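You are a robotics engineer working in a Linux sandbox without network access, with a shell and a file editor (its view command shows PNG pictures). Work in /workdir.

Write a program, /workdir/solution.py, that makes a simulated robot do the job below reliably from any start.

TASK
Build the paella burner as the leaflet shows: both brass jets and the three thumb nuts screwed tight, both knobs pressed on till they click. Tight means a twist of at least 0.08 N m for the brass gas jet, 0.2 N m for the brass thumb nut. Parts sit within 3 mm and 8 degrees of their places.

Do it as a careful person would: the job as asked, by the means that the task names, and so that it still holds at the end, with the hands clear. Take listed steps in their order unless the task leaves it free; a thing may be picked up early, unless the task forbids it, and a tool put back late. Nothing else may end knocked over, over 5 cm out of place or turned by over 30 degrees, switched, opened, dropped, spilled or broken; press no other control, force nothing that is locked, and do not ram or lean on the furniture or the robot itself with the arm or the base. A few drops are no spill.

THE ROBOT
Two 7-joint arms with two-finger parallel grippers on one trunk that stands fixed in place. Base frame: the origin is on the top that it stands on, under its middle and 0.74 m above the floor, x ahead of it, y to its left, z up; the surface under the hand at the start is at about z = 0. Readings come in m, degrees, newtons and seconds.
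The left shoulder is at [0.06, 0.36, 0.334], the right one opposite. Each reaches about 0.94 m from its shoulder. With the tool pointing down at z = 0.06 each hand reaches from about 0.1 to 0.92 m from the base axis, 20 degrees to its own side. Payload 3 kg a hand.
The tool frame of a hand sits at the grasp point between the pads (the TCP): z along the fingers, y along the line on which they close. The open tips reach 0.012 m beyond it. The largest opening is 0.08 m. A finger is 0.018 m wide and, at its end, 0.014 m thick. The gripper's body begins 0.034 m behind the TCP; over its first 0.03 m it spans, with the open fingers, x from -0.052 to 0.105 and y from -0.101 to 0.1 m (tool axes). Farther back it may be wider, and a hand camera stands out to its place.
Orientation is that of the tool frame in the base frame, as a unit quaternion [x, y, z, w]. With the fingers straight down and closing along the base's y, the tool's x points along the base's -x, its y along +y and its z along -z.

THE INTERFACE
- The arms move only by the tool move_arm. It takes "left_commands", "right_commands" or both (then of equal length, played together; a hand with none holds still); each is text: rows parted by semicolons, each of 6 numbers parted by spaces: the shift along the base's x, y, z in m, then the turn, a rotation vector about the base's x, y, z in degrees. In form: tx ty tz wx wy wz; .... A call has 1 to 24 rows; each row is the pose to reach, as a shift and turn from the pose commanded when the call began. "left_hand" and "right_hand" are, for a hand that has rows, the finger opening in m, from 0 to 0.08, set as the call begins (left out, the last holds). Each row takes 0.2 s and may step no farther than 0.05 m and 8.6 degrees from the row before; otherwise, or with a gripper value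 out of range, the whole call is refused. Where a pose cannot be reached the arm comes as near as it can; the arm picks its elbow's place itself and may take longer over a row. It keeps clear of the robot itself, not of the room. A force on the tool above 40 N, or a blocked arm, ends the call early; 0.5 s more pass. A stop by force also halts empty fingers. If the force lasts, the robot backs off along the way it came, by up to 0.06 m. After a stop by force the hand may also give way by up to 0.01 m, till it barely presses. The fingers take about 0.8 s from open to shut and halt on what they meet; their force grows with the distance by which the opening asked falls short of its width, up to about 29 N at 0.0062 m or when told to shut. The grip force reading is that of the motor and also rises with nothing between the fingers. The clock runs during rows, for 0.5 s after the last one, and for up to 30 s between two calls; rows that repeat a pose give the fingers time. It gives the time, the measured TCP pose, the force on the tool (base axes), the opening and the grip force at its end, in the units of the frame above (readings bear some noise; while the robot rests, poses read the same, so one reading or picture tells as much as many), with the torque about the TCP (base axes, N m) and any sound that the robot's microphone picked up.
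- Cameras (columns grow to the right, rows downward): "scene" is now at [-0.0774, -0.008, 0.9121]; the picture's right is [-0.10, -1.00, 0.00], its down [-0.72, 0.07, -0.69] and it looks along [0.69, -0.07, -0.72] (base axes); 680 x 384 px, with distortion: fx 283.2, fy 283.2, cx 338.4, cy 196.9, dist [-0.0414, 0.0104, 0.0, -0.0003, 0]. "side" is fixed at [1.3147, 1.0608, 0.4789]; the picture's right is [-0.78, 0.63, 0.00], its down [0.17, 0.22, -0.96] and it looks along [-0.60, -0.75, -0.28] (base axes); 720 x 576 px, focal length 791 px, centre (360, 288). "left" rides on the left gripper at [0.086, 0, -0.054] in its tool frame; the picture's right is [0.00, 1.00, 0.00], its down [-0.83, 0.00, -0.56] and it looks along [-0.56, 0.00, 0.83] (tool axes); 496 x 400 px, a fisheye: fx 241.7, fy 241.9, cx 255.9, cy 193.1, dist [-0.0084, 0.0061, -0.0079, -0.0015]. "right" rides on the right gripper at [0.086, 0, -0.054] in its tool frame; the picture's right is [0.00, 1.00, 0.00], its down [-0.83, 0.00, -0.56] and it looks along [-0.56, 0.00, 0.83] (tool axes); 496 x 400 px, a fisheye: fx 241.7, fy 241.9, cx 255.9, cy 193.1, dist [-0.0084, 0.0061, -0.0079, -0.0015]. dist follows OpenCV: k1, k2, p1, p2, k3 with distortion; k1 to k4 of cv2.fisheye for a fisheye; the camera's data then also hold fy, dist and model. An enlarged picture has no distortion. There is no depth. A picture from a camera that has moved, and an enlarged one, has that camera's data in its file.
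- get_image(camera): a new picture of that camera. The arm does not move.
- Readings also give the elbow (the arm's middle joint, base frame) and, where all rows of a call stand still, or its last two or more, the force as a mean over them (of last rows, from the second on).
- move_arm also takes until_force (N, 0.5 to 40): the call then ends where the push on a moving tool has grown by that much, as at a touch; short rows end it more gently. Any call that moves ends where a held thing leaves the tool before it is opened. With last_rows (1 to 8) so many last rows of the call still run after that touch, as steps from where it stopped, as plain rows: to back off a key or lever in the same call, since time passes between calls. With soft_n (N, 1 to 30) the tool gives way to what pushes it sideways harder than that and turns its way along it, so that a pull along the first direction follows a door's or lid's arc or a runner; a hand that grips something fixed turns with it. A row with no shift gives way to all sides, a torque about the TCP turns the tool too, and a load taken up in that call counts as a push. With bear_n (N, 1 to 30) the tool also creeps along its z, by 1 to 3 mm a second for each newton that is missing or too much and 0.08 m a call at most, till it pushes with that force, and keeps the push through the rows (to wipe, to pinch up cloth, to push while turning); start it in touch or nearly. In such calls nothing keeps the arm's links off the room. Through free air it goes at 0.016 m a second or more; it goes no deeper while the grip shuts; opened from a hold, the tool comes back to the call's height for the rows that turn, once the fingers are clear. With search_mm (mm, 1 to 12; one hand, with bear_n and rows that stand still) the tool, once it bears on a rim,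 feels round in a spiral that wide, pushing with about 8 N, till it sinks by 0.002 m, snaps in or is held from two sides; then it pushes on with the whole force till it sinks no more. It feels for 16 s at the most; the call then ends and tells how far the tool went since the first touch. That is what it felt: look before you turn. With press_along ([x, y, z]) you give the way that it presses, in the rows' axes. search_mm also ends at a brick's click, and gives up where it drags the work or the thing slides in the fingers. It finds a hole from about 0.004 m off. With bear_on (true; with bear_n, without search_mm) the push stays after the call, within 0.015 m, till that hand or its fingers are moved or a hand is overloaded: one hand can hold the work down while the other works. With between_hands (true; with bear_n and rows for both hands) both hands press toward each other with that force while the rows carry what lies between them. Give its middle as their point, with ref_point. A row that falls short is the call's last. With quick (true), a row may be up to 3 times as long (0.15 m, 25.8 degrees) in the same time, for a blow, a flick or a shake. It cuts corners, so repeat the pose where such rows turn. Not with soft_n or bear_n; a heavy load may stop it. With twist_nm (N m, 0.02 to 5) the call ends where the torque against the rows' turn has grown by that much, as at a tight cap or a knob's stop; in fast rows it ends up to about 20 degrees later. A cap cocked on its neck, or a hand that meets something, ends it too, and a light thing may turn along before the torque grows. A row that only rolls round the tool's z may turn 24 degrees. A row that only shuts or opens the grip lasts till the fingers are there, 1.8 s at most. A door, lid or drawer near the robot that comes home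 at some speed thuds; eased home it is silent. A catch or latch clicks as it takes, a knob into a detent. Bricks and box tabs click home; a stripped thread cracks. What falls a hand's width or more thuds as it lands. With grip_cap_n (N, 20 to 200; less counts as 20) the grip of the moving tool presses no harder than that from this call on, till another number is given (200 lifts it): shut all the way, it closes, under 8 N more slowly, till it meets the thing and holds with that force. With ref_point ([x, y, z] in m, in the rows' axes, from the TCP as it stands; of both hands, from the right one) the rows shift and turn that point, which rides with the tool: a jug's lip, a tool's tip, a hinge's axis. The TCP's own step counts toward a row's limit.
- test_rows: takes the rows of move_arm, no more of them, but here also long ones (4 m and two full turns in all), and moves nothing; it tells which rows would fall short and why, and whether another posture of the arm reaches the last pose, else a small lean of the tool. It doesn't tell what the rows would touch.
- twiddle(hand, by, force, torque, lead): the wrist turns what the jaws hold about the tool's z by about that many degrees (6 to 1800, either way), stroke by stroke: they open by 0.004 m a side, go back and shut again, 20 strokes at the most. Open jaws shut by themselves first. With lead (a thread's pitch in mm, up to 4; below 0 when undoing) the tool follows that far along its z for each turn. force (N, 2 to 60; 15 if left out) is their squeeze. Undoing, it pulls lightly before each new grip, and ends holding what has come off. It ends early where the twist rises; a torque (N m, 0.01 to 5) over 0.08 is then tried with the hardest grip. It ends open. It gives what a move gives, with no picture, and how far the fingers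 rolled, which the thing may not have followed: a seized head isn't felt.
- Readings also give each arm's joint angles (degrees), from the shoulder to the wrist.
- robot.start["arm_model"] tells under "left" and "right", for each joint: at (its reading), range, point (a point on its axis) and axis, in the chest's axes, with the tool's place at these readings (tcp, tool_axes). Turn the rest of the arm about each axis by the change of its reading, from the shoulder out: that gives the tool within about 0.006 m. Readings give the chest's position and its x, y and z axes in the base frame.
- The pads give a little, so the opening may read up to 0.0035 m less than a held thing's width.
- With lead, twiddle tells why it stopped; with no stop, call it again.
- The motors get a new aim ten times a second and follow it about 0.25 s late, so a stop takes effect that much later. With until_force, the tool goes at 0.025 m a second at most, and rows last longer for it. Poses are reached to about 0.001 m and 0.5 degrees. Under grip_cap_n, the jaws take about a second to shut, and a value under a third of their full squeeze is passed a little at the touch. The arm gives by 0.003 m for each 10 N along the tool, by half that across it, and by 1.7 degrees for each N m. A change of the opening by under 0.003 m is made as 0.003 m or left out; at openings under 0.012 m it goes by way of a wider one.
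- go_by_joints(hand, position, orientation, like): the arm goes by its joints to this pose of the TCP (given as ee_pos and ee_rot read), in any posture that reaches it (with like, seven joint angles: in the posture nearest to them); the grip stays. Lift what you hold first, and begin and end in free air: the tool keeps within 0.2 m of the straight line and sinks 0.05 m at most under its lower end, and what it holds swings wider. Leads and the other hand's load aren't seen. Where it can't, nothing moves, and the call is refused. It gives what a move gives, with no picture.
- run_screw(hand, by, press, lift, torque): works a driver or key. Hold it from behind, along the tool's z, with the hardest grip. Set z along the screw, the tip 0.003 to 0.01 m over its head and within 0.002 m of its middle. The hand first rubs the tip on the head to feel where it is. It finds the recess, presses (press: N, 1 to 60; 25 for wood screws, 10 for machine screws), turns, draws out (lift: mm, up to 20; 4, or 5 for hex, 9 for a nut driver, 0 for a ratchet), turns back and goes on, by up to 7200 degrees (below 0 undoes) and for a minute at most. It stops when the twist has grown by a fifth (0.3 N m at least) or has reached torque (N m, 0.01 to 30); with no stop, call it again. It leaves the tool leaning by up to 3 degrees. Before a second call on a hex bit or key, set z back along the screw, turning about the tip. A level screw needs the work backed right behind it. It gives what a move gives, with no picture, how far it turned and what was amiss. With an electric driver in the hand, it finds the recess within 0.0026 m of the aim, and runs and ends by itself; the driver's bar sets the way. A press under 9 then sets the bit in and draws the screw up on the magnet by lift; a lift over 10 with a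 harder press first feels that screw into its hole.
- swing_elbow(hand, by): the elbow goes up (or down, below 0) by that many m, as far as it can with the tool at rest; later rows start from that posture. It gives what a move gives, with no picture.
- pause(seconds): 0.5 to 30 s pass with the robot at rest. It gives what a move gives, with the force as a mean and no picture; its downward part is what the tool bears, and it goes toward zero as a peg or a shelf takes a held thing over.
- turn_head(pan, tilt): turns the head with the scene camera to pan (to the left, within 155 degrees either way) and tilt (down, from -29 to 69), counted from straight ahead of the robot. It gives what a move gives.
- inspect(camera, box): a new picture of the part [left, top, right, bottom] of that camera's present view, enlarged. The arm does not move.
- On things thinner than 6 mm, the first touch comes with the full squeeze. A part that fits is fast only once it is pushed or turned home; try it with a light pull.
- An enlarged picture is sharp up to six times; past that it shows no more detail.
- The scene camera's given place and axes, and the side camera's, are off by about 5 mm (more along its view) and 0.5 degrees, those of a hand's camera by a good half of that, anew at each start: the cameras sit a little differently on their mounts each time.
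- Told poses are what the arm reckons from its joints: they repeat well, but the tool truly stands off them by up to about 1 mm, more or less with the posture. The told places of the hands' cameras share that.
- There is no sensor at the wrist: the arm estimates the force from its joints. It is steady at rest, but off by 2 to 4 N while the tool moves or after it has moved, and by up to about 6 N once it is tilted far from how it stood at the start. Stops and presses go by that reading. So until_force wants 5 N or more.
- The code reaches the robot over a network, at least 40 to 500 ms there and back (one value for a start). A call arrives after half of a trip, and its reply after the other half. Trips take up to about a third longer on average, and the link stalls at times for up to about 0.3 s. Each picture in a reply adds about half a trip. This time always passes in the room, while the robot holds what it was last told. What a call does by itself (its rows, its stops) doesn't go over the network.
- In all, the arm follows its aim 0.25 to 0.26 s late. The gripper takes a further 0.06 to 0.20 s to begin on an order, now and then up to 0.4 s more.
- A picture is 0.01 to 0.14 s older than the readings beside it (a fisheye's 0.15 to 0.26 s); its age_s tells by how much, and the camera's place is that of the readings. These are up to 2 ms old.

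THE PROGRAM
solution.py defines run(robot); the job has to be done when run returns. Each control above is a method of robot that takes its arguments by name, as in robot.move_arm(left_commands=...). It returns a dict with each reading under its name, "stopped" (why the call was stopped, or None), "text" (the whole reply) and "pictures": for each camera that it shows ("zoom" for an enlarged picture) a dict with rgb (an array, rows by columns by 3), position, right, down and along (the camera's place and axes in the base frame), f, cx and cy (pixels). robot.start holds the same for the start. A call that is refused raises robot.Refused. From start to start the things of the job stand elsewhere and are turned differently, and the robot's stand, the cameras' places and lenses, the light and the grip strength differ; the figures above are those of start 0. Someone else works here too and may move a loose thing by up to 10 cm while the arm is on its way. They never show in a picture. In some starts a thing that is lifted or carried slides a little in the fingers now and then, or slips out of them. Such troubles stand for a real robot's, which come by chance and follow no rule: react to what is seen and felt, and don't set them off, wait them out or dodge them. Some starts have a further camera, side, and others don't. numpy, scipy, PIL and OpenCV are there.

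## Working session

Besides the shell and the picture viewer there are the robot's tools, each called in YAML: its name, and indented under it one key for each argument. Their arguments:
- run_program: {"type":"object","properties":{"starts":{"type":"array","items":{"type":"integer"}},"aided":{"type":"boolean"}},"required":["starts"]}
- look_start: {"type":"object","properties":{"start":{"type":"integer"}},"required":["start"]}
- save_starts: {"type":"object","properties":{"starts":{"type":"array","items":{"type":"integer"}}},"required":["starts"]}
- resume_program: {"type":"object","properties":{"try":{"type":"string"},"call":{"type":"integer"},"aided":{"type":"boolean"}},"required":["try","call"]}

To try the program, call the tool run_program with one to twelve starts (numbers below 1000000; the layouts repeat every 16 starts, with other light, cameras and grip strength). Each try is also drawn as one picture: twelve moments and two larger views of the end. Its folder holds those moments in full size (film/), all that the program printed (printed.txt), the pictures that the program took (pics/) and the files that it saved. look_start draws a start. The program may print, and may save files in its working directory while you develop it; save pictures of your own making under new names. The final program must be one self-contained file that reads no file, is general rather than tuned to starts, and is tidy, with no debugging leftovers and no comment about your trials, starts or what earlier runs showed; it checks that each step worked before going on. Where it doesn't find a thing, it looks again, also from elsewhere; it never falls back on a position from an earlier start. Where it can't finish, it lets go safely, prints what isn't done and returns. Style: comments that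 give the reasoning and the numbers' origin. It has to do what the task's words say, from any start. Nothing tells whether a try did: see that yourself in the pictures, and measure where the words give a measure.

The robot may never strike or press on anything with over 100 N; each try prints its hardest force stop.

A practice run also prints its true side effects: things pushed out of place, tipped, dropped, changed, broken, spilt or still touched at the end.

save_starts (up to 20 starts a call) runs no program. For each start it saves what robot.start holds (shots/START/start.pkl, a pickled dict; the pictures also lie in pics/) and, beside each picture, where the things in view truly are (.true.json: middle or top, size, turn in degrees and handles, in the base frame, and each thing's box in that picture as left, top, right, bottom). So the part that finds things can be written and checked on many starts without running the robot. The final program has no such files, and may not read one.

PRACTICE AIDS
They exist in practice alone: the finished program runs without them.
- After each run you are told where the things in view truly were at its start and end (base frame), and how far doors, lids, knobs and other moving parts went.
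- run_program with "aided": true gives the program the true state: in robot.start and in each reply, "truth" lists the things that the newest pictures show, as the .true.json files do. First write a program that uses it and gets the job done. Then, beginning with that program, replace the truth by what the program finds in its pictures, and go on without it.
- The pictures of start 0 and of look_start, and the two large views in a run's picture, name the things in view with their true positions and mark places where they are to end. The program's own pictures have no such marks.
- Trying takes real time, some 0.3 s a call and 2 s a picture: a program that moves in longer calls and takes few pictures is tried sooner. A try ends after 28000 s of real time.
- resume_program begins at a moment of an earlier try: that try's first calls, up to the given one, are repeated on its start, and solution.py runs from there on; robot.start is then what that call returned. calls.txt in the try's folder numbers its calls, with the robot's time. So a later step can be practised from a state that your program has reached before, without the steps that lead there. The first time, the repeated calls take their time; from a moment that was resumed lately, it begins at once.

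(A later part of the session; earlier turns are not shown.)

```bash
cd /workdir/src; cat b_vision.py c_arm.py
```

```text
# --------------------------------------------------------------------------------------- seeing

def gripper_shape(opening):
    """What the fingers and the palm hide from the hand's own camera."""
    fingers = [loft([oblong(9.5, 8, -10, (0, side * (opening / 2 + 7.5), 0)),
                     oblong(10, 9, 9, (0, side * (opening / 2 + 8.5), 0)),
                     oblong(13, 15, 37, (0, side * (opening / 2 + 14.5), 0))]) for side in (-1, 1)]
    return Shape(fingers + [block(27, 105, 35, 80)])


class View:
    """An enlarged picture from a hand's camera, with the hand's pose at that moment."""

    def __init__(self, picture, hand, mount, opening):
        self.rgb, self.hand, self.mount = picture['rgb'], hand, mount
        self.f = picture['f']
        self.centre = np.array([picture['cx'], picture['cy']]) - 0.5
        self.size = np.array(self.rgb.shape[1::-1])
        self.gripper = (gripper_shape(opening), hand)
        # The square root evens out the grain, and lifts edges that lie in the shade.
        self.levels = [cv2.GaussianBlur(16 * np.sqrt(self.rgb.astype(np.float32) + 4), (0, 0), 0.8)]
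        for _ in range(4):
            self.levels.append(cv2.pyrDown(self.levels[-1]))
        self.floors = [max(1.5, 2.5 * np.median(norm(np.diff(level, axis=1), axis=2)) / 3 ** 0.5)
                       for level in self.levels]
        self.nearness = functools.cache(self.nearness)

    @property
    def camera(self):
        return self.hand @ self.mount

    def project(self, points):
        """Pixels and depths."""
        camera = self.camera
        local = (points - camera[:3, 3]) @ camera[:3, :3]
        return local[..., :2] / np.maximum(local[..., 2:], 1) * self.f + self.centre, local[..., 2]

    def shows(self, points, margin=4):
        pixels, depths = self.project(points)
        return ((pixels > margin) & (pixels < self.size - 1 - margin)).all(-1) & (depths > 20)

    def scale(self, point):
        """Pixels per mm at that point."""
        return self.f / max(self.project(point)[1], 20)

    def hidden(self, points, bodies):
        """Which points lie more than a mm behind one of these (shape, pose)."""
        pixels, depths = self.project(points)
        result = np.zeros(len(points), bool)
        for shape, pose in bodies if len(points) else ():
            corners, ranges = self.project(apply(pose, shape.corners))
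            faces = shape.faces[shape.facing(apply(inv(pose), self.camera[:3, 3])) > 0]
            low, high, near = corners[faces].min(1), corners[faces].max(1), ranges[faces].min(1)
            keep = ((near > 5) & (near < depths.max()) & (high > pixels.min(0)).all(1)
                    & (low < pixels.max(0)).all(1))
            faces, low, high = faces[keep], low[keep], high[keep]
            u, v = pixels[:, :1], pixels[:, 1:]
            i, j = np.nonzero((u >= low[:, 0]) & (u <= high[:, 0])
                              & (v >= low[:, 1]) & (v <= high[:, 1]))
            arms = corners[faces[j]] - pixels[i, None]
            a, b = arms[:, [1, 2, 0]], arms[:, [2, 0, 1]]
            shares = a[..., 0] * b[..., 1] - a[..., 1] * b[..., 0]
            shares /= shares.sum(1, keepdims=True) + 1e-12
            covered = (shares / ranges[faces[j]]).sum(1) * (depths[i] - 1.2) > 1
            result[i[(shares >= 0).all(1) & covered]] = True
        return result

    def outline(self, shape, pose, others=(), spacing=4.0):
        """Points on the shape's visible contours and creases, and their normals in the picture."""
        corners = apply(pose, shape.corners)
        pixels, depths = self.project(corners)
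        first, second = (shape.facing(apply(inv(pose), self.camera[:3, 3])) > 0)[shape.sides].T
        edges = shape.edges[(first != second) | (shape.sharp & first & second)]
        ends = pixels[edges]
        edges = edges[(depths[edges] > 20).all(1) & (ends.max(1) > 0).all(1)
                      & (ends.min(1) < self.size).all(1)]
        runs = pixels[edges[:, 1]] - pixels[edges[:, 0]]
        lengths = norm(runs, axis=1)
        marks = np.r_[0, np.cumsum(lengths)]
        along = np.arange(spacing / 2, marks[-1], spacing)
        k = np.searchsorted(marks, along) - 1
        share = ((along - marks[k]) / lengths[k])[:, None]
        points = corners[edges[k, 0]] * (1 - share) + corners[edges[k, 1]] * share
        normals = runs[k, ::-1] * (-1, 1) / lengths[k, None]
        keep = self.shows(points)
        keep[keep] = ~self.hidden(points[keep], [(shape, pose), self.gripper, *others])
        return points[keep], normals[keep]

    def edges_near(self, pixels, normals, reach):
        """Offset along each normal to the likeliest edge within reach pixels, and its strength."""
        level = int(np.clip(np.ceil(np.log2(reach / 7)), 0, 4))
        pixels, reach = pixels / 2 ** level, reach / 2 ** level
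        steps = np.arange(-reach - 1.5, reach + 1.51, 0.5)
        profile = 0
        for aside in (-1.5, 0, 1.5):
            line = pixels + aside * normals[:, ::-1] * (-1, 1)
            where = (line[:, None] + steps[:, None] * normals[:, None]).astype(np.float32)
            profile = profile + cv2.remap(self.levels[level], where, None, cv2.INTER_CUBIC,
                                          borderMode=cv2.BORDER_REPLICATE) / 3
        slope = norm(profile[:, 2:] - profile[:, :-2], axis=2) / 3 ** 0.5
        before, here, after, steps = slope[:, :-2], slope[:, 1:-1], slope[:, 2:], steps[2:-2]
        peaks = (here >= before) & (here > after) & (here > self.floors[level])
        merit = peaks * np.sqrt(here) * np.exp(-0.5 * (steps / (0.6 * reach)) ** 2)
        best = np.arange(len(pixels)), merit.argmax(1)
        a, b, c = before[best], here[best], after[best]
        offsets = steps[best[1]] + 0.25 * (a - c) / np.minimum(a - 2 * b + c, -1e-6)
        return offsets * 2 ** level, b * peaks[best]

    def nearness(self, level):
        """For eight directions, how near each pixel is to an edge that faces that way."""
        image = self.levels[level]
        dx, dy = (cv2.Sobel(image, cv2.CV_32F, *order) for order in ((1, 0), (0, 1)))
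        floor = 8 * self.floors[level]                      # Sobel's kernel sums to 8
        edges = cv2.Canny(dx.astype(np.int16), dy.astype(np.int16), floor, 1.6 * floor,
                          L2gradient=True) > 0
        facing = np.degrees(np.arctan2((2 * dx * dy).sum(2), (dx * dx - dy * dy).sum(2)))
        gaps = [cv2.distanceTransform(np.uint8(~(edges & (abs(wrap(facing - 45 * k)) < 45))),
                                      cv2.DIST_L2, 3) for k in range(8)]
        return np.exp(-0.5 * (np.minimum(gaps, 20) / 1.8) ** 2)

    def colours(self):
        """Masks of the kit's colours, with the light table taken for grey."""
        image = cv2.GaussianBlur(self.rgb.astype(np.float32), (0, 0), 1) + 6
        light = image.sum(2) >= np.percentile(image.sum(2), 60)
        r, g, b = np.moveaxis(image / np.median(image[light], axis=0), 2, 0)
        red, blue = r > 1.35 * g, b > 1.45 * r
        brass = ~red & (np.minimum(r, g) > 1.25 * b)
        steel = ~(red | blue | brass)
        return {'red': red, 'blue': blue, 'brass': brass, 'steel': steel,
                'dark': ~(red | brass) & (g < 0.62)}

    def surface(self, shape, pose, count):
        """Points spread evenly over what the camera sees of the shape."""
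        seen = np.maximum(shape.facing(apply(inv(pose), self.camera[:3, 3])), 0)
        faces = np.searchsorted(np.cumsum(seen), (np.arange(count) + 0.5) / count * seen.sum())
        return apply(pose, shape.centres[faces])

    def read(self, image, points, *layer, level=0):
        """The values of an image at these points; 0 outside it."""
        pixels = self.project(points)[0]
        inside = ((pixels >= 0) & (pixels <= self.size - 1)).all(-1)
        limit = np.array(image.shape[:-3:-1]) - 1
        u, v = np.moveaxis(np.clip(pixels / 2 ** level + 0.5, 0, limit).astype(int), -1, 0)
        return image[(*layer, v, u)] * inside

    def colour_share(self, shape, pose, colour, others=()):
        points = self.surface(shape, pose, 60)
        points = points[self.shows(points) & ~self.hidden(points, [self.gripper, *others])]
        return self.read(self.colours[colour], points).mean() if len(points) else 0.0

    def match(self, shape, pose, shifts, step, others=(), colour=None):
        """For each shift of the pose, the share of its outline that lies near fitting edges."""
        scale = self.scale(apply(pose, shape.middle))
        level = int(np.clip(np.round(np.log2(step * scale / 3)), 0, 4))
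        points, normals = self.outline(shape, pose, others, max(3, shape.radius * scale / 20))
        scores = np.zeros(len(shifts))
        if len(points) < 8:
            return scores
        ways = np.round(np.degrees(np.arctan2(normals[:, 1], normals[:, 0])) / 22.5).astype(int) % 8
        alive = np.arange(len(shifts))
        if colour:
            surface = self.surface(shape, pose, 6) + shifts[:, None]
            alive = alive[self.read(self.colours[colour], surface).mean(1) >= 0.5]
        # A few points weed out nine shifts in ten, and the rest are scored in full.
        for count in (20, 160):
            some = np.unique(np.linspace(0, len(points) - 1, count).astype(int))
            alive = alive[np.argsort(-scores[alive])[:None if count == 20 else len(shifts) // 10 + 50]]
            scores[:] = 0
            scores[alive] = self.read(self.nearness(level), points[some] + shifts[alive, None],
                                      ways[some], level=level).mean(1)
        return scores


def levers(gradients, points, axes):
    """How residuals change with shifts along these axes and turns about them."""
    spin = np.radians(np.cross(points - axes[:3, 3], gradients))
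    return np.c_[gradients @ axes[:3, :3], spin @ axes[:3, :3]]


def nudged(pose, change, axes):
    """The pose after a shift along these axes and a turn about them."""
    return axes @ frame(change[:3], 0, change[3:6]) @ inv(axes) @ pose


def fit(shape, pose, views, spread, reaches, others=(), axes=None, mount_spread=(1e-6,) * 6):
    """Pulls the shape's outline onto the edges in the views.

    spread tells how far the pose may be off: three shifts and three turns along axes, which are
    upright at the shape's origin if not given. Edges are sought within each of reaches (mm) in
    turn. With mount_spread, the camera's mount is corrected as well, in place. Returns the pose
    and the share of the outline that then lies on an edge, or None for it if too little shows.
    """
    axes = frame(pose[:3, 3]) if axes is None else axes
    stiffness = 1 / np.r_[spread, mount_spread, shape.slack] ** 2
    total = np.zeros(13)
    quality = None
    for reach in reaches:
        rows, offsets, weights, widths, tolerances = [], [], [], [], []
        for view in views:
            points, normals = view.outline(shape, pose, others, 3 if shape.radius < 30 else 5)
            if len(points) < 10:
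                continue
            pixels, depths = view.project(points)
            scale = view.f / np.median(depths)
            width = max(reach * scale, 2.5)
            offset, strength = view.edges_near(pixels, normals, width)
            slant = (normals * (pixels - view.centre)).sum(1)
            gradients = np.c_[normals * view.f, -slant] / depths[:, None] @ view.camera[:3, :3].T
            swell = (apply(inv(pose), points) * (1, 1, 0)) @ pose[:3, :3].T
            rows.append(np.c_[levers(gradients, points, axes), -levers(gradients, points, view.camera),
                              (gradients * swell).sum(1)])
            offsets.append(offset)
            # Neighbouring points err alike, so each counts as good to 2 pixels or 0.4 mm only.
            weights.append(strength / (strength + 4) / max(2, 0.4 * scale) ** 2)
            widths.append(np.full(len(points), 0.3 * width))
            tolerances.append(np.full(len(points), max(1, 0.3 * scale)))
        if not rows:
            return pose, None
        rows, offsets, weights, widths, tolerances = map(
            np.concatenate, (rows, offsets, weights, widths, tolerances))
        change = np.zeros(13)
        for softness in (3, 2, 1.5, 1, 1, 1):
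            trust = weights / (1 + ((offsets - rows @ change) / (softness * widths)) ** 2) ** 2
            change = np.linalg.solve(rows.T @ (rows * trust[:, None]) + np.diag(stiffness),
                                     rows.T @ (trust * offsets) - stiffness * total)
        total[:12] += change[:12]
        pose = nudged(pose, change, axes)
        if max(mount_spread) > 1e-6:
            views[0].mount[:] = views[0].mount @ frame(change[6:9], 0, change[9:12])
        quality = ((weights > 0) & (abs(offsets - rows @ change) < tolerances)).mean()
    return pose, quality


def best_fit(shape, starts, views, spread, reaches, others=(), axes=None):
    """The best of the fits from these starts, which are tried till one is beyond doubt."""
    best = starts[0], 0
    for start in starts:
        pose, quality = fit(shape, start, views, spread, reaches, others, axes)
        best = max(best, (pose, quality or 0), key=lambda result: result[1])
        if best[1] > 0.8:
            break
    return best


# --------------------------------------------------------------------------------------- an arm

class Snag(Exception):
    """A step went wrong; it is begun anew from what can be seen."""


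# The hand's outline as boxes (x from, x to, |y| from, |y| to, lowest z), which are open upward
# as the hand comes from above. A finger's |y| counts from its pad.
FINGER_BOXES = np.array([(-9, 9, 0, 14, -12), (-11, 11, 0, 27, 9)], float)
PALM_BOXES = np.array([(-26, 26, 0, 103, 35), (-33, 33, 0, 103, 52), (0, 54, 0, 18, 45),
                       (-107, 0, 0, 18, 49)], float)


def clearance(hand, grasp, cloud):
    """The least gap between the cloud and a hand that opens and shuts for this grasp."""
    shut, wide = grasp.width, grasp.wide
    points = apply(inv(hand), cloud)
    # What lies lower than the fingertips, or inside the part between them, is never in the way.
    x, y, z = points[(points[:, 2] > -14) & (norm(points[:, :2], axis=1) > shut / 2)].T
    boxes = np.r_[FINGER_BOXES + (0, 0, shut / 2, wide / 2, 0), PALM_BOXES].T[..., None]
    gaps = (np.maximum(boxes[0] - x, x - boxes[1]), np.maximum(boxes[2] - abs(y), abs(y) - boxes[3]),
            boxes[4] - z)
    return np.sqrt((np.maximum(gaps, 0) ** 2).sum(0).min(initial=1e4))


class Arm:
    def __init__(self, robot, side):
        self.robot, self.side = robot, side
        self.sign = 1 if side == 'left' else -1
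        self.shoulder = np.array([60, 360 * self.sign])
        # Beside its own shoulder and above the leaflet, the hand is out of the other's way.
        self.home = frame((340, 520 * self.sign, 320), 30 * self.sign)
        self.note(robot.start)
        self.aim = self.pose            # where the present command makes the hand settle
        self.lens = robot.start['pictures'][side]
        self.told_mount = inv(self.pose) @ self.camera_in(self.lens)
        self.mount = self.told_mount.copy()

    @staticmethod
    def camera_in(picture):
        camera = frame(1000 * np.array(picture['position']))
        axes = np.c_[picture['right'], picture['down'], picture['along']]
        camera[:3, :3] = Rotation.from_matrix(axes).as_matrix()
        return camera

    def note(self, reply):
        self.pose = frame(1000 * np.array(reply[self.side + '_ee_pos']))
        self.pose[:3, :3] = Rotation.from_quat(reply[self.side + '_ee_rot']).as_matrix() * (-1, 1, -1)
        self.opening = 1000 * reply[self.side + '_grip_width']
        self.text = reply['text']

    def call(self, name, **arguments):
        try:
            reply = getattr(self.robot, name)(**arguments)
        except self.robot.Refused as refusal:
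            raise Snag(f'{name} was refused: {refusal}') from None
        if self.side + '_ee_pos' in reply:
            self.note(reply)
        return reply

    def wrist(self, hand):
        """The wrist's distance and bearing from the shoulder, and the last joint's angle."""
        out = apply(hand, np.array((0, 0, 210)))[:2] - self.shoulder
        bearing = np.degrees(np.arctan2(out[1], out[0]))
        return norm(out), bearing, wrap(self.sign * (yaw_of(hand) - bearing) + 45) - 45

    def ease(self, hand):
        """How far the pose lies within the arm's limits, in mm or degrees; below 0 it is outside."""
        distance, _, roll = self.wrist(hand)
        # With the fingers down the arm reaches 800 mm; its last joint runs from -209 to 119.
        return min((785 - distance) / 3, distance - 250, roll + 205, 115 - roll)

    def swing(self, start, goal):
        """The turn from one pose to the other, the way round that the last joint allows."""
        (_, b0, r0), (_, b1, r1) = self.wrist(start), self.wrist(goal)
        return b1 - b0 + self.sign * (r1 - r0)

    def play(self, poses, opening=None, **options):
        """Runs through the poses. Returns why the robot stopped early, or None."""
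        if opening is not None:
            options[self.side + '_hand'] = opening / 1000
        for first in range(0, len(poses), 22):
            chunk, start = poses[first:first + 22], self.aim
            rows = [np.r_[(pose - start)[:3, 3] / 1000, rotvec(pose @ inv(start))] for pose in chunk]
            options[self.side + '_commands'] = '; '.join(
                ' '.join(f'{value:.5f}' for value in row) for row in rows)
            stopped = self.call('move_arm', **options)['stopped']
            self.aim = self.pose if stopped else chunk[-1]
            if stopped:
                return stopped
        return None

    def line(self, goal, step):
        """The poses of a straight move. A row may turn by 8.6 degrees, or roll by 24."""
        start, swing = self.aim, self.swing(self.aim, goal)
        shift, lean = (goal - start)[:3, 3], lean_of(goal) - lean_of(start)
        rolls = norm(shift) < 2 and norm(lean) < 0.5
        count = max(norm(shift) / step, (abs(swing) + norm(lean)) / (20 if rolls else 8), 1)
        return [frame(start[:3, 3] + s * shift, yaw_of(start) + s * swing, lean_of(start) + s * lean)
                for s in np.linspace(0, 1, int(np.ceil(count)) + 1)[1:]]

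    def move(self, goal, step=45, settle=False, opening=None, guard=None):
        """A move through free air; guard is the force (N) at which it gives up."""
        # The arm follows 0.25 s late and a picture is as old again: three more rows cover both.
        poses = self.line(goal, step) + [goal] * (3 if settle else 0)
        stopped = self.play(poses, opening, **({'until_force': guard} if guard else {}))
        if stopped:
            raise Snag(f'the {self.side} hand was stopped: {stopped}')
        miss = (self.pose - goal)[:3, 3]
        if norm(miss) > 8:
            raise Snag(f'the {self.side} hand fell short by {norm(miss):.0f} mm')
        if settle:
            # Friction scatters the resting place by 0.3 mm, so only a part of the miss is bias.
            self.aim = nudged(goal, 0.3 * np.r_[miss, rotvec(self.pose @ inv(goal))], frame(goal[:3, 3]))

    def feel(self, goal, force, step=1.5):
        """Moves slowly toward the goal, till the force has grown by that much. True at a touch."""
        start = self.aim
        if not self.play(self.line(goal, step), until_force=force):
            return False
        # After such a stop the command stays on its line, as far along it as the hand got.
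        way = (goal - start)[:3, 3] / norm((goal - start)[:3, 3])
        self.aim = frame(way * (way @ (self.pose - start)[:3, 3])) @ start
        return True

    def grip(self, opening):
        self.play([self.aim], opening)

    def look(self, point, radius):
        """An enlarged picture of what lies within radius of the point."""
        local = apply(inv(self.pose @ self.mount), point)
        across = np.linalg.svd(local[None])[2][1:]
        rays = local + np.array([polar(radius, a)[:2] for a in range(0, 360, 30)]) @ across
        off_axis = np.arctan2(norm(rays[:, :2], axis=1), rays[:, 2])
        pixels = (rays[:, :2] * (self.lens['f'] * off_axis / norm(rays[:, :2], axis=1))[:, None]
                  + (self.lens['cx'], self.lens['cy']))
        size = np.array(self.lens['rgb'].shape[1::-1]) - 1
        low = np.clip(pixels.min(0), 0, size - 40)
        high = np.clip(pixels.max(0), low + 40, size)
        picture = self.call('inspect', camera=self.side,
                            box=[int(v) for v in (*low, *high)])['pictures']['zoom']
        # The picture's axes are given more finely than the hand's own reading.
        hand = self.camera_in(picture) @ inv(self.told_mount)
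        hand[:3, 3] = self.pose[:3, 3]
        return View(picture, hand, self.mount, self.opening)
```

```bash
cd /workdir/src; sed -n 1,420p d_job.py
```

```text
# -------------------------------------------------------------------------------------- the job

TALLEST = 101       # the top of a mounted pan rest
TRAY = 4            # the height of a tray's floor
# The share of an outline that lies on edges is 0.7 or more for a thing in plain view, and up to
# 0.55 for a look-alike. Where the thing is known to be, less will do.
SURE, GOOD = 0.62, 0.42
# The table's free part, between the leaflet and the front edge, as seen from above in six views.
STATIONS = [(x, y) for y in (0, -300, 300) for x in (520,)] + [
    (x, y) for y in (-200, 200, -450, 450, 0) for x in (440, 630)]
# The leaflet stands on an easel whose foot ends before x = 335 and which leans back by 30 degrees.
EASEL = np.array([(335 - 0.58 * z, y, z) for z in range(0, 270, 10) for y in range(-450, 400, 10)])


@dataclass(eq=False)
class Part:
    kind: Kind
    pose: np.ndarray            # on the table; in the hand's or the base's frame if held or built
    view: View = None           # the last view from above that showed it
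    quality: float = 1

    @property
    def middle(self):
        return apply(self.pose, self.kind.shape.middle)


@dataclass
class Plan:
    merit: float
    arm: Arm
    part: Part
    grasp: Grasp
    target: np.ndarray          # in the base's frame
    seat: int = None            # None where the part is only set down on the way

    @property
    def gripped(self):
        """Whether the shut fingers stand as far apart as they should; the pads give by 3.5 mm."""
        return max(self.grasp.width - 4, 0.5) < self.arm.opening < self.grasp.width + 2.5


def misfit(kind, pose, goal):
    """How far the feet and the top are from where they belong."""
    points = np.array([*kind.feet, (0, 0, 2 * kind.shape.middle[2])])
    return norm(apply(pose, points) - apply(goal, points), axis=1).max()


class Job:
    def __init__(self, robot):
        self.arms = [Arm(robot, 'right'), Arm(robot, 'left')]
        self.base = None
        self.loose, self.built = [], {}         # built is keyed by (kind, seat)
        self.held = None                        # the plan under way, once its part is in the hand
        self.hints = []                         # where parts went missing
        self.spots = []                         # (kind, pose) of each part as it was found

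    # ------------------------------------------------------------------------- what is where

    def bodies(self, but=None):
        """(shape, pose) of everything that stands on the table."""
        if self.base is None:
            return []
        poses = [(part, self.base @ part.pose) for part in self.built.values()]
        poses += [(part, part.pose) for part in self.loose]
        return [(BASE_SHAPE, self.base)] + [(part.kind.rough or part.kind.shape, pose)
                                            for part, pose in poses if part is not but]

    def cloud(self, near, radius, but=None):
        points = np.concatenate([EASEL] + [apply(pose, shape.cloud)
                                           for shape, pose in self.bodies(but)])
        return points[norm(points[:, :2] - near[:2], axis=1) < radius]

    def open_seats(self, kind):
        return [seat for seat in range(len(kind.seats)) if (kind, seat) not in self.built]

    def missing(self, kind):
        known = self.loose + ([self.held.part] if self.held else [])
        return len(self.open_seats(kind)) - sum(part.kind is kind for part in known)

    # ------------------------------------------------------------------------- getting about

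    def rise(self, arm):
        """Lifts the hand straight up till it and its load are above everything; gives that height."""
        hang = 12
        if self.held and self.held.arm is arm:
            load = self.held.part
            hang = max(hang, -apply(load.pose, load.kind.shape.corners)[:, 2].min())
        height = TALLEST + 17 + hang
        if arm.aim[2, 3] < height - 2:
            arm.move(raised(arm.aim, height - arm.aim[2, 3]), step=25)
        return height

    def park(self, arm):
        if norm((arm.aim - arm.home)[:3, 3]) > 10:
            self.rise(arm)
            arm.move(arm.home)

    def travel(self, arm, goal, opening=None):
        """Up, across and down to the goal, with the other hand out of the way."""
        self.park(self.arms[arm is self.arms[0]])
        drop = self.rise(arm) - goal[2, 3]
        if drop > 2:
            arm.move(raised(goal, drop), opening=opening)
            arm.move(goal, step=5, settle=True, guard=12)
        else:
            arm.move(goal, settle=True, opening=opening)

    def overlook(self, arm, spot, height, radius, aside=0):
        """A view from above; aside turns the hand from its most comfortable yaw."""
        out = np.array(spot[:2]) - arm.shoulder
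        at = arm.shoulder + out * min(1, 740 / norm(out))
        yaw = np.degrees(np.arctan2(out[1], out[0])) + arm.sign * (aside - 45)
        self.travel(arm, frame((*at, height), yaw), opening=80)
        return arm.look(np.array((*spot[:2], 15)), radius)

    def nearer_arm(self, spot):
        return min(self.arms, key=lambda arm: norm(arm.shoulder - spot[:2]))

    # ------------------------------------------------------------------------ finding things

    def candidates(self, view, shape, colour, stances, spot, radius, step):
        """The poses around the spot that match the view best, each with a place of its own."""
        shifts = np.mgrid[-radius:radius:step, -radius:radius:step, :1].reshape(3, -1).T
        found = []
        for stance in stances:
            pose = frame((*spot[:2], 0)) @ stance
            scores = view.match(shape, pose, shifts, step, colour=colour)
            for _ in range(6):
                best = scores.argmax()
                found.append((scores[best], frame(shifts[best]) @ pose))
                scores[norm(shifts - shifts[best], axis=1) < 12] = 0
        chosen = []
        for score, pose in sorted(found, key=lambda item: -item[0]):
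            if score > 0.35 and len(chosen) < 10 and not any(
                    norm((pose - other)[:3, 3]) < 8 and norm(rotvec(pose @ inv(other))) < 20
                    for other in chosen):
                chosen.append(pose)
        return chosen

    def find_base(self, arm):
        for spot in ([] if self.base is None else [self.base[:2, 3]]) + STATIONS:
            if arm.ease(frame((*spot, 0), arm.wrist(frame((*spot, 0)))[1])) < 0:
                continue
            view = self.overlook(arm, spot, 320, 260, aside=45)
            stances = [frame(yaw=yaw) for yaw in range(0, 360, 5)]
            for pose in self.candidates(view, BASE_SHAPE, 'blue', stances, spot, 150, 5)[:1]:
                pose, quality = fit(BASE_SHAPE, pose, [view], (5, 5, 3, 0.5, 0.5, 3), (8, 5, 3, 2))
                if (quality or 0) > GOOD:
                    self.base = frame((*pose[:2, 3], 0), yaw_of(pose))
                    return
        raise Snag('the base was not found')

    def calibrate(self, arm):
        """Finds how the camera really sits on the hand, from views of the base all round."""
        views = [self.overlook(arm, self.base[:2, 3], height, radius, aside)
                 for height, radius, aside in ((250, 190, 105), (140, 130, 35), (250, 190, -35),
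                                               (140, 130, -105))]
        base, quality = fit(BASE_SHAPE, self.base, views, (5, 5, 0.01, 0.01, 0.01, 2),
                            (8, 5, 3, 2, 1.2, 0.8, 0.8), mount_spread=(3, 3, 3, 0.5, 0.5, 0.5))
        if (quality or 0) < GOOD:
            arm.mount[:] = arm.told_mount
            raise Snag(f'the {arm.side} camera could not be calibrated')
        self.base = base

    def measure_loose(self, kind, pose, views, reach, but=None):
        """Fits a part that stands by itself; None if too little shows, False if it is not there."""
        others = self.bodies(but)
        spread = np.array((3, 3, 2, 0.5, 0.5, 1e-6 if kind.round else 3))
        pose, quality = fit(kind.rough or kind.shape, pose, views, spread, (reach, reach * 0.6), others)
        if quality is not None:
            pose, quality = fit(kind.shape, pose, views, spread, (1.5, 1, 0.7), others)
        if quality is None:
            return None
        colour = views[-1].colour_share(kind.shape, pose, kind.colour, others)
        return Part(kind, pose, views[-1], quality) if quality > GOOD and colour > 0.5 else False

    def vacant(self, shape, pose):
        """Whether the shape stands clear of all that is known."""
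        known = cKDTree(self.cloud(pose[:3, 3], 250))
        return (known.query(apply(pose, shape.cloud))[0] < 2.5).mean() < 0.1

    def detect(self, kind, view, spot, radius):
        """Adds the parts of this kind that the view shows and that are not yet known."""
        shape = kind.rough or kind.shape
        step = 5 if kind.shape.radius > 60 else 10
        yaws = [0] if kind.round or kind.key else range(0, 360, step)
        stances = [frame((0, 0, TRAY), yaw_of(self.base) + yaw) for yaw in yaws]
        found = []
        for pose in self.candidates(view, shape, kind.colour, stances, spot, radius, 2.5):
            if not self.vacant(shape, pose):
                continue
            if kind.key:
                pose = fit(shape, pose, [view], (3, 3, 2, 0.5, 0.5, 1e-6), (4, 2), self.bodies())[0]
                pose = max((pose @ frame(yaw=yaw) for yaw in range(0, 360, 3)), key=lambda p: view.match(
                    kind.key, p, np.zeros((1, 3)), 1.5, [(shape, p)])[0])
            found.append(self.measure_loose(kind, pose, [view], 3))
        for part in sorted(filter(None, found), key=lambda part: -part.quality):
            if part.quality > SURE and self.missing(kind) and self.vacant(shape, part.pose):
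                self.loose.append(part)
                self.spots.append((kind, part.pose))

    def survey(self, arm, spot, height, radius, aside=45, search=True):
        """Looks down on the spot: checks the known parts there, and seeks the missing ones."""
        view = self.overlook(arm, spot, height, radius, aside)
        for part in list(self.loose):
            if view.shows(part.middle, margin=20):
                seen = self.measure_loose(part.kind, part.pose, [view], 3, but=part)
                if seen:
                    part.pose, part.view = seen.pose, view
                elif seen is False:
                    self.loose.remove(part)
                    self.hints.append(part.middle[:2])
        # Large parts first: they hide and mimic the small ones.
        for kind in sorted(KINDS, key=lambda kind: -kind.shape.radius):
            if self.missing(kind):
                self.detect(kind, view, spot, radius * 1.2)

    def find_parts(self):
        """Looks where parts went missing, then all over the table, and again from the other side."""
        for aside in (45, -90):
            for spot, height, radius in ([(hint, 220, 150) for hint in self.hints[::-1]]
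                                         + [(spot, 220, 150) for spot in STATIONS[3:]]):
                if not any(self.missing(kind) for kind in KINDS):
                    self.hints = []
                    return
                self.survey(self.nearer_arm(spot), spot, height, radius, aside)

    def prepare(self):
        self.find_base(self.arms[0])
        for arm in self.arms:
            self.calibrate(arm)
            # The trays lie to either side of the base.
            self.survey(arm, self.base[:2, 3] + (25, 310 * arm.sign), 290, 190)

    # ------------------------------------------------------------------------------ planning

    def rate(self, arm, part, pose):
        """For each grasp on the part at this pose, the hand's least margin to things and limits."""
        kind = part.kind
        watch = apply(pose, kind.shape.middle)
        cloud = self.cloud(watch, 130 + kind.shape.radius, part)
        merits = []
        for grasp in kind.grasps:
            hand = pose @ grasp.pose
            merit = min(clearance(hand, grasp, cloud) - 1, arm.ease(hand), 7)
            # It counts for half where something tall stands between the camera and the part.
            eye = (raised(hand, 35) @ arm.mount)[:3, 3]
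            way = (watch - eye) / norm(watch - eye)
            ahead = cloud[(cloud - watch) @ way < -20]
            blind = norm(np.cross(ahead - eye, way), axis=1).min(initial=99) < 8
            merits.append(merit * (1 - abs(arm.wrist(hand)[2]) / 2000) / (2 if blind else 1))
        return np.array(merits)

    def pair(self, arm, part, goal, seat):
        """The best way for the arm to take the part to the goal, a pose on the table."""
        kind = part.kind
        taking = self.rate(arm, part, part.pose)
        if seat is not None:
            taking *= [grasp.firm for grasp in kind.grasps]
        if taking.max() <= 0:
            return None
        placing = self.rate(arm, part, goal)
        if kind.twist and seat is not None:
            # The hand needs room to turn it by 60 degrees from there.
            placing = np.min([np.roll(placing, k) for k in range(7)], axis=0)
        i, j = np.indices((len(taking), len(placing)))
        same = 10 * (i - j) % kind.symmetry == 0 if kind.round else i == j
        merits = same * (np.minimum(taking[i], placing[j]) > 0) * (
            np.minimum(taking[i], placing[j]) + (taking[i] + placing[j]) / 20)
        if not kind.round:
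            merits *= 1 - i // 2 / 20           # the first pair of grasps is the best balanced
        i, j = np.unravel_index(merits.argmax(), merits.shape)
        target = inv(self.base) @ goal @ kind.grasps[j].pose @ inv(kind.grasps[i].pose)
        return Plan(merits[i, j], arm, part, kind.grasps[i], target, seat) if merits[i, j] > 0 else None

    def direct_plan(self, parts):
        """The best way to bring one of these parts to the first seat that any of them can reach."""
        kind = parts[0].kind
        for seat in self.open_seats(kind):
            plans = [self.pair(arm, part, self.base @ kind.seats[seat], seat)
                     for part in parts for arm in self.arms]
            if any(plans):
                return max(filter(None, plans), key=lambda plan: plan.merit + (
                    plan.arm is self.nearer_arm(plan.part.middle)))
        return None

    def plan(self, kind):
        parts = [part for part in self.loose if part.kind is kind]
        if not parts:
            raise Snag(f'no {kind.name} was found')
        plan = self.direct_plan(parts) or self.relay_plan(parts)
        if not plan:
            raise Snag(f'no hand can get a {kind.name} to its place')
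        return plan

    def berths(self, part):
        """Free poses for the part, where one at least as large has stood: the tray is flat there."""
        kind = part.kind
        for other, pose in sorted(self.spots, key=lambda spot: norm(spot[1][:3, 3] - self.base[:3, 3])):
            middle = apply(pose, other.shape.middle)[:2]
            roomy = other.key and other.shape.radius > kind.shape.radius
            if not (roomy or kind.round or other is kind):
                continue
            for swing in range(0, 360, 45 if roomy and not kind.round else 360):
                goal = frame(yaw=yaw_of(pose) + swing)
                goal[:3, 3] = (*(middle - apply(goal, kind.shape.middle)[:2]), TRAY)
                around = cKDTree(self.cloud(middle, 400, part)[:, :2])
                if around.query(apply(goal, kind.shape.cloud)[:, :2])[0].min() > 8:
                    yield goal

    def relay_plan(self, parts):
        """Where no hand can do it in one go, the part is first set down at a better spot."""
        for part in parts:
            start = part.pose
            for goal in self.berths(part):
                part.pose = goal
                onward = self.direct_plan([part])
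                part.pose = start
                plans = [self.pair(arm, part, goal, None) for arm in self.arms] if onward else []
                if any(plans):
                    return max(filter(None, plans), key=lambda plan: plan.merit)
        return None

    # ------------------------------------------------------------------------------ handling

    def pick(self, plan):
        arm, part, kind = plan.arm, plan.part, plan.part.kind
        self.travel(arm, raised(part.pose @ plan.grasp.pose, 35), opening=plan.grasp.wide)
        # Together with the view from above, this one gives the height too.
        views = [part.view] if part.view and part.view.mount is arm.mount else []
        views.append(arm.look(part.middle, kind.shape.radius + 10))
        seen = self.measure_loose(kind, part.pose, views[-1:], 3, but=part)
        seen = seen and self.measure_loose(kind, seen.pose, views, 2, but=part)
        if not seen:
            raise Snag(f'the {kind.name} is no longer where it was seen')
        part.pose = seen.pose
        hand = part.pose @ plan.grasp.pose
        arm.move(raised(hand, 25), step=5, guard=12)
        arm.move(hand, step=4, settle=True, guard=10)
        arm.grip(0)
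        if not plan.gripped:
            raise Snag(f'the fingers closed to {arm.opening:.1f} mm on the {kind.name}')
        self.loose.remove(part)
        part.pose = inv(arm.pose) @ part.pose
        part.pose[1, 3] -= (part.pose @ plan.grasp.pose)[1, 3]     # the pads have centred it
        self.held = plan
        arm.move(raised(arm.aim, 15), step=5)

    def look_at_seat(self, arm, kind, goal, lift):
        """A wide and a close view of a part that hangs lift above its goal."""
        middle = apply(raised(goal, lift / 2), kind.shape.middle)
        feet = apply(raised(goal, lift / 2 + 8), np.array(kind.feet))
        local = apply(inv(arm.pose @ arm.mount), feet)
        foot = feet[np.argmax(local[:, 2] / norm(local, axis=1))]
        return [arm.look(middle, max(80, kind.shape.radius + 15)), arm.look(foot, 24 + lift / 3)]

    def measure_base(self, views, load):
        others = self.bodies()[1:] + [load]
        base, quality = fit(BASE_SHAPE, frame((*self.base[:2, 3], 0), yaw_of(self.base)), views,
                            (3, 3, 1, 0.1, 0.1, 1), (5, 3, 1.8, 1, 0.7), others)
        if (quality or 0) < GOOD:
            raise Snag('the base is not where it was')
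        self.base = base

    def measure_held(self, views):
        part, hand = self.held.part, views[0].hand
        kind = part.kind
        # It lies flat against the pads, but may have slid down or swung about the line between them.
        starts = [nudged(hand @ part.pose, (0, 0, -slide, 0, swing, 0), hand)
                  for swing in (0, 5, -5, 10, -10) for slide in (0, 3, 6, 9)]
        spread = (0.7, 0.5, 2, 2, 3, 1e-6 if kind.round else 2)
        pose, quality = best_fit(kind.shape, starts, views, spread, (2.5, 1.5, 1, 0.7, 0.6), axes=hand)
        if quality < SURE:
            raise Snag(f'the {kind.name} is not seen in the hand')
        part.pose = inv(hand) @ pose

    def line_up(self):
        """Brings the held part right over its seat. Gives the hand's pose with the part seated."""
        plan = self.held
        arm, part, kind = plan.arm, plan.part, plan.part.kind
        lift = kind.entry + 10
        self.travel(arm, raised(self.base @ plan.target @ inv(part.pose), lift))
        for _ in range(4):
            if not plan.gripped:
                raise Snag(f'the {kind.name} has left the fingers')
            views = self.look_at_seat(arm, kind, self.base @ plan.target, lift)
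            self.measure_held(views)
            self.measure_base(views, (kind.shape, views[0].hand @ part.pose))
            goal = self.base @ plan.target
            seated = goal @ inv(part.pose) @ inv(views[0].hand) @ arm.pose
            if misfit(kind, views[0].hand @ part.pose, raised(goal, lift)) < 4:
                return seated
            arm.move(raised(seated, lift), step=5, settle=True, guard=12)
        raise Snag(f'the {kind.name} does not stay still over its seat')

    def insert(self):
        """Lowers the held part onto its seat, and lets go. Gives the gap that is left under it."""
        arm, kind = self.held.arm, self.held.part.kind
        seated = self.line_up()
        arm.move(raised(seated, kind.entry + 3), step=3, settle=True, guard=8)
        arm.feel(raised(seated, -1.5), 6)
        # A thread takes it for the last 3 mm, and a knob's catch about as early.
        allowed = 5 if kind.twist or kind.clicks else 2
        if (arm.pose - seated)[2, 3] > allowed:
            print('search from', (arm.pose - seated)[:3, 3])
            arm.play([arm.aim] * 2, bear_n=8, search_mm=3)
            arm.aim = arm.pose
        gap = (arm.pose - seated)[2, 3]
        print('gap', gap, (arm.pose - seated)[:2, 3])
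        if gap > allowed:
            raise Snag(f'the {kind.name} met something {gap:.1f} mm above its seat')
        arm.grip(self.held.grasp.wide)
        return gap

    def screw(self, plan, gap):
        """Turns a part down its thread, in strokes as long as the room around it allows."""
        arm, kind = plan.arm, plan.part.kind
        middle = (self.base @ plan.target @ plan.grasp.pose)[:3, 3]
```

```bash
cd /workdir/src; sed -n 420,900p d_job.py; cat z_debug.py mk.sh
```

```text
        middle = (self.base @ plan.target @ plan.grasp.pose)[:3, 3]
        cloud = self.cloud(middle, 150)

        def free(yaw):
            hand = frame(middle, yaw)
            return arm.ease(hand) > 0 and clearance(hand, plan.grasp, cloud) > 1.5

        first = last = yaw_of(arm.aim)
        while first - last < 150 and free(last - 5) and free(last - 10):
            last -= 5
        while first - last < 150 and free(first + 5) and free(first + 10):
            first += 5
        print('sector', first, last)
        lead = (first - last) / 360                 # a stroke's way down a thread of 1 mm pitch
        for height in np.arange(gap, -3, -lead):
            start = frame(middle + (0, 0, max(height, 0)), first)
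            arm.move(start)
            # The wrist's estimate drifts by itself, so only two stops in a row count.
            if height < -0.2 and all(self.resists(plan) for _ in range(2)):
                return
            arm.grip(0)
            if not plan.gripped:
                raise Snag(f'the {kind.name} has come off its thread')
            arm.move(frame(start[:3, 3] - (0, 0, lead + 0.3), last))
            arm.grip(plan.grasp.wide)
        raise Snag(f'the {kind.name} does not get tight')

    @staticmethod
    def resists(plan):
        """Whether the twist rises to the part's own within a few degrees, from a fresh grip."""
        arm = plan.arm
        arm.grip(0)
        rows = [arm.aim @ frame(yaw=-angle) for angle in (3, 6, 9)]
        stopped = arm.play(rows, twist_nm=plan.part.kind.twist)
        arm.grip(plan.grasp.wide)
        return 'torque' in (stopped or '')

    def press(self, plan, gap):
        """Presses a knob home with the shut fingertips."""
        arm = plan.arm
        top = apply(self.base @ plan.target, 2 * plan.part.kind.shape.middle)
        hand = frame(top + (0, 0, 12), yaw_of(arm.aim))
        arm.move(raised(hand, gap + 6), step=10)
        arm.grip(0)
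        arm.feel(raised(hand, -14), 32, step=1)

    def check(self, plan):
        """Draws the hand back and measures the part that it left there."""
        arm, kind, goal = plan.arm, plan.part.kind, plan.target
        arm.move(raised(arm.aim, 35), step=10, settle=True)
        views = self.look_at_seat(arm, kind, self.base @ goal, 0)
        self.measure_base(views, (kind.shape, self.base @ goal))
        pose, quality = fit(kind.shape, self.base @ goal, views,
                            (1, 1, 3, 2, 2, 1e-6 if kind.round else 2), (3, 2, 1.2, 0.8, 0.6), self.bodies())
        error = misfit(kind, pose, self.base @ goal)
        print('check', kind.name, error, quality)
        return (quality or 0) > GOOD and error < 2

    def set_down(self):
        plan = self.held
        arm, part = plan.arm, plan.part
        down = self.base @ plan.target @ inv(part.pose)
        self.travel(arm, raised(down, 12))
        arm.feel(raised(down, -8), 6)
        arm.grip(plan.grasp.wide)
        part.pose, part.view = arm.pose @ part.pose, None
        self.loose.append(part)
        self.held = None

    def fetch(self, kind):
        self.find_parts()
        plan = self.plan(kind)
        self.survey(plan.arm, plan.part.middle, 190, 125)
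        self.find_parts()
        self.pick(self.plan(kind))

    def install(self, kind):
        """Puts in one more part of this kind."""
        while not self.held or self.held.seat is None:
            self.set_down() if self.held else self.fetch(kind)
        plan = self.held
        gap = self.insert()
        self.held = None
        if kind.twist:
            self.screw(plan, gap)
        if kind.clicks:
            self.press(plan, gap)
        if not self.check(plan):
            raise Snag(f'the {kind.name} does not sit in its place')
        self.built[kind, plan.seat] = Part(kind, plan.target)

    def build(self):
        for kind in KINDS:
            while self.open_seats(kind):
                self.install(kind)


def run(robot):
    job = Job(robot)
    job.prepare()
    job.build()
    for arm in job.arms:
        job.park(arm)


# ===== development hooks =====
import pickle, time, sys, traceback, os
from PIL import Image
np.set_printoptions(precision=2, suppress=True, linewidth=200)
DBG = dict(calls=0, views=0, fits=0, t=0, verbose=True)
NAMES = {id(BASE_SHAPE): 'base'}
for _k in KINDS:
    NAMES[id(_k.shape)] = _k.name
    if _k.rough: NAMES[id(_k.rough)] = _k.name + '~'
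def show(T): return '(%.2f %.2f %.2f) yaw %.2f lean (%.2f %.2f)' % (*T[:3, 3], yaw_of(T), *lean_of(T)[:2])
def say(*a): print('[%d %.0fs]' % (DBG['calls'], DBG['t']), *a, flush=True)
_call = Arm.call
def call(self, name, **k):
    DBG['calls'] += 1
    r = _call(self, name, **k)
    if 't' in r: DBG['t'] = r['t']
    extra = [l for l in r['text'].split('\n') if l and not l.startswith(('left', 'right', 'chest', 'head', 't:'))] if name != 'inspect' else []
    if name != 'inspect' and (r['stopped'] or extra or DBG.get('all')):
        s = self.side
        say(name, s, {a: b for a, b in k.items() if 'commands' not in a}, show(self.pose), 'w %.1f' % self.opening, 'F', r[s + '_wrist_force'], 'T', r[s + '_wrist_torque'], extra)
    if name != 'inspect': self.q = r[self.side + '_joint angles']; self.last = r
    if name == 'inspect': self.picture = r['pictures']['zoom']
    return r
Arm.call = call
_look = Arm.look
def look(self, point, radius):
    v = _look(self, point, radius); DBG['views'] += 1; v.n = DBG['calls']
    pickle.dump(dict(picture={k: self.picture[k] for k in ('rgb', 'f', 'cx', 'cy')}, hand=v.hand, mount=v.mount.copy(), opening=self.opening, side=self.side, point=point, radius=radius), open('v%04d.pkl' % v.n, 'wb'))
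    return v
Arm.look = look
_fit = fit
FITS = []
def fit(shape, pose, views, spread, reaches, others=(), axes=None, **k):
    p, q = _fit(shape, pose, views, spread, reaches, others, axes, **k)
    name = NAMES.get(id(shape), '?'); who = '/'.join(n for n in [sys._getframe(i).f_code.co_name for i in (1, 2, 3, 4)] if n not in ('g', 'best_fit', 'fit'))[:40]
    FITS.append(dict(name=name, start=pose, pose=p, q=q, views=[v.n for v in views], spread=spread, reaches=reaches, axes=axes, who=who, mount=views[0].mount.copy(), others=[(NAMES.get(id(s)), T) for s, T in others]))
    if reaches[-1] <= 0.8 or shape is BASE_SHAPE:
        if 'detect' not in who and ('survey' not in who or (q or 0) < 0.6) or (q or 0) > 0.6 and 'detect' in who and DBG.get('detect'):
            say('  fit#%d' % (len(FITS) - 1), who, name, [v.n for v in views], show(p if axes is None else inv(axes) @ p), 'q', q and round(q, 2))
    return p, q
def snapshot(job):
    P = lambda p: (p.kind.name, p.pose)
    h = job.held
    return dict(calls=DBG['calls'], base=job.base, loose=[P(p) for p in job.loose], built={(k.name, s): p.pose for (k, s), p in job.built.items()}, spots=[(k.name, T) for k, T in job.spots], hints=job.hints,
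                held=h and dict(arm=h.arm.side, part=P(h.part), grasp=h.part.kind.grasps.index(h.grasp), target=h.target, seat=h.seat),
                arms=[(a.aim, a.mount, a.told_mount, {k: v for k, v in a.lens.items()}) for a in job.arms])
def restore(job, s):
    K = {k.name: k for k in KINDS}
    DBG['calls'] = s['calls']; job.base = s['base']; job.spots = [(K[n], T) for n, T in (s['spots'] if isinstance(s['spots'][0], tuple) else pickle.load(open('/workdir/runs/011_start1/c0026.pkl', 'rb'))['loose'])]; job.hints = s['hints']
    job.loose = [Part(K[n], T) for n, T in s['loose']]; job.built = {(K[n], i): Part(K[n], T) for (n, i), T in s['built'].items()}
    for a, (aim, m, tm, lens) in zip(job.arms, s['arms']): a.aim, a.mount, a.told_mount, a.lens = aim, m, tm, lens
    h = s['held']
    if h: job.held = Plan(1, job.arms[h['arm'] == 'left'], Part(K[h['part'][0]], h['part'][1]), K[h['part'][0]].grasps[h['grasp']], h['target'], h['seat'])
def checkpoint(job, tag):
    say('== checkpoint', tag); pickle.dump(snapshot(job), open('c%04d.pkl' % DBG['calls'], 'wb')); pickle.dump(FITS, open('fits.pkl', 'wb'))
def _wrap(name, before=None, after=None):
    f = getattr(Job, name)
    def g(self, *a, **k):
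        if before: before(self, *a)
        r = f(self, *a, **k)
        if after: after(self, r, *a)
        return r
    setattr(Job, name, g)
class Halt(BaseException): pass
def _before_install(job, kind):
    checkpoint(job, kind.name)
    if STOP and STOP(job, kind): raise Halt()
_wrap('install', _before_install)
_wrap('insert', lambda job: checkpoint(job, 'insert'))
_wrap('pick', lambda job, p: say('pick', p.part.kind.name, p.arm.side, 'seat', p.seat, 'merit %.1f' % p.merit, show(p.part.pose @ p.grasp.pose), '->', show(job.base @ p.target @ p.grasp.pose)),
      lambda job, r, p: say('picked w %.1f' % p.arm.opening, show(p.part.pose), 'q', p.arm.q, 'grip', p.arm.last[p.arm.side + '_gripper_force']))
_wrap('calibrate', None, lambda job, r, arm: say('mount', arm.side, (inv(arm.told_mount) @ arm.mount)[:3, 3], rotvec(inv(arm.told_mount) @ arm.mount), show(arm.mount)))
_run = run
def run(robot):
    t0 = time.time()
    if RESUME:
        s = pickle.load(open(RESUME, 'rb'))
        class R:
            def __getattr__(self, n): return getattr(robot, n)
        r = R(); r.start = dict(robot.start); r.start['pictures'] = {'right': s['arms'][0][3], 'left': s['arms'][1][3]}
        init = Job.__init__
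        def init2(job, _): init(job, r); restore(job, s)
        Job.__init__ = init2; Job.prepare = lambda job: None
    try: _run(robot)
    except Halt: say('halted')
    except Exception: traceback.print_exc(file=sys.stdout)
    pickle.dump(FITS, open('fits.pkl', 'wb')); say('real time %.0f cpu %.0f views %d' % (time.time() - t0, time.process_time(), DBG['views']))
RESUME = None
STOP = None
#!/bin/bash
# mk.sh 'extra python'  -> development build;  mk.sh final -> the program alone
cd /workdir/src
if [ "$1" = final ]; then cat a_shapes.py b_vision.py c_arm.py d_job.py > ../solution.py
else { cat a_shapes.py b_vision.py c_arm.py d_job.py z_debug.py; echo "$1"; } > ../solution.py; fi
python3 -m py_compile ../solution.py && wc -l ../solution.py
```

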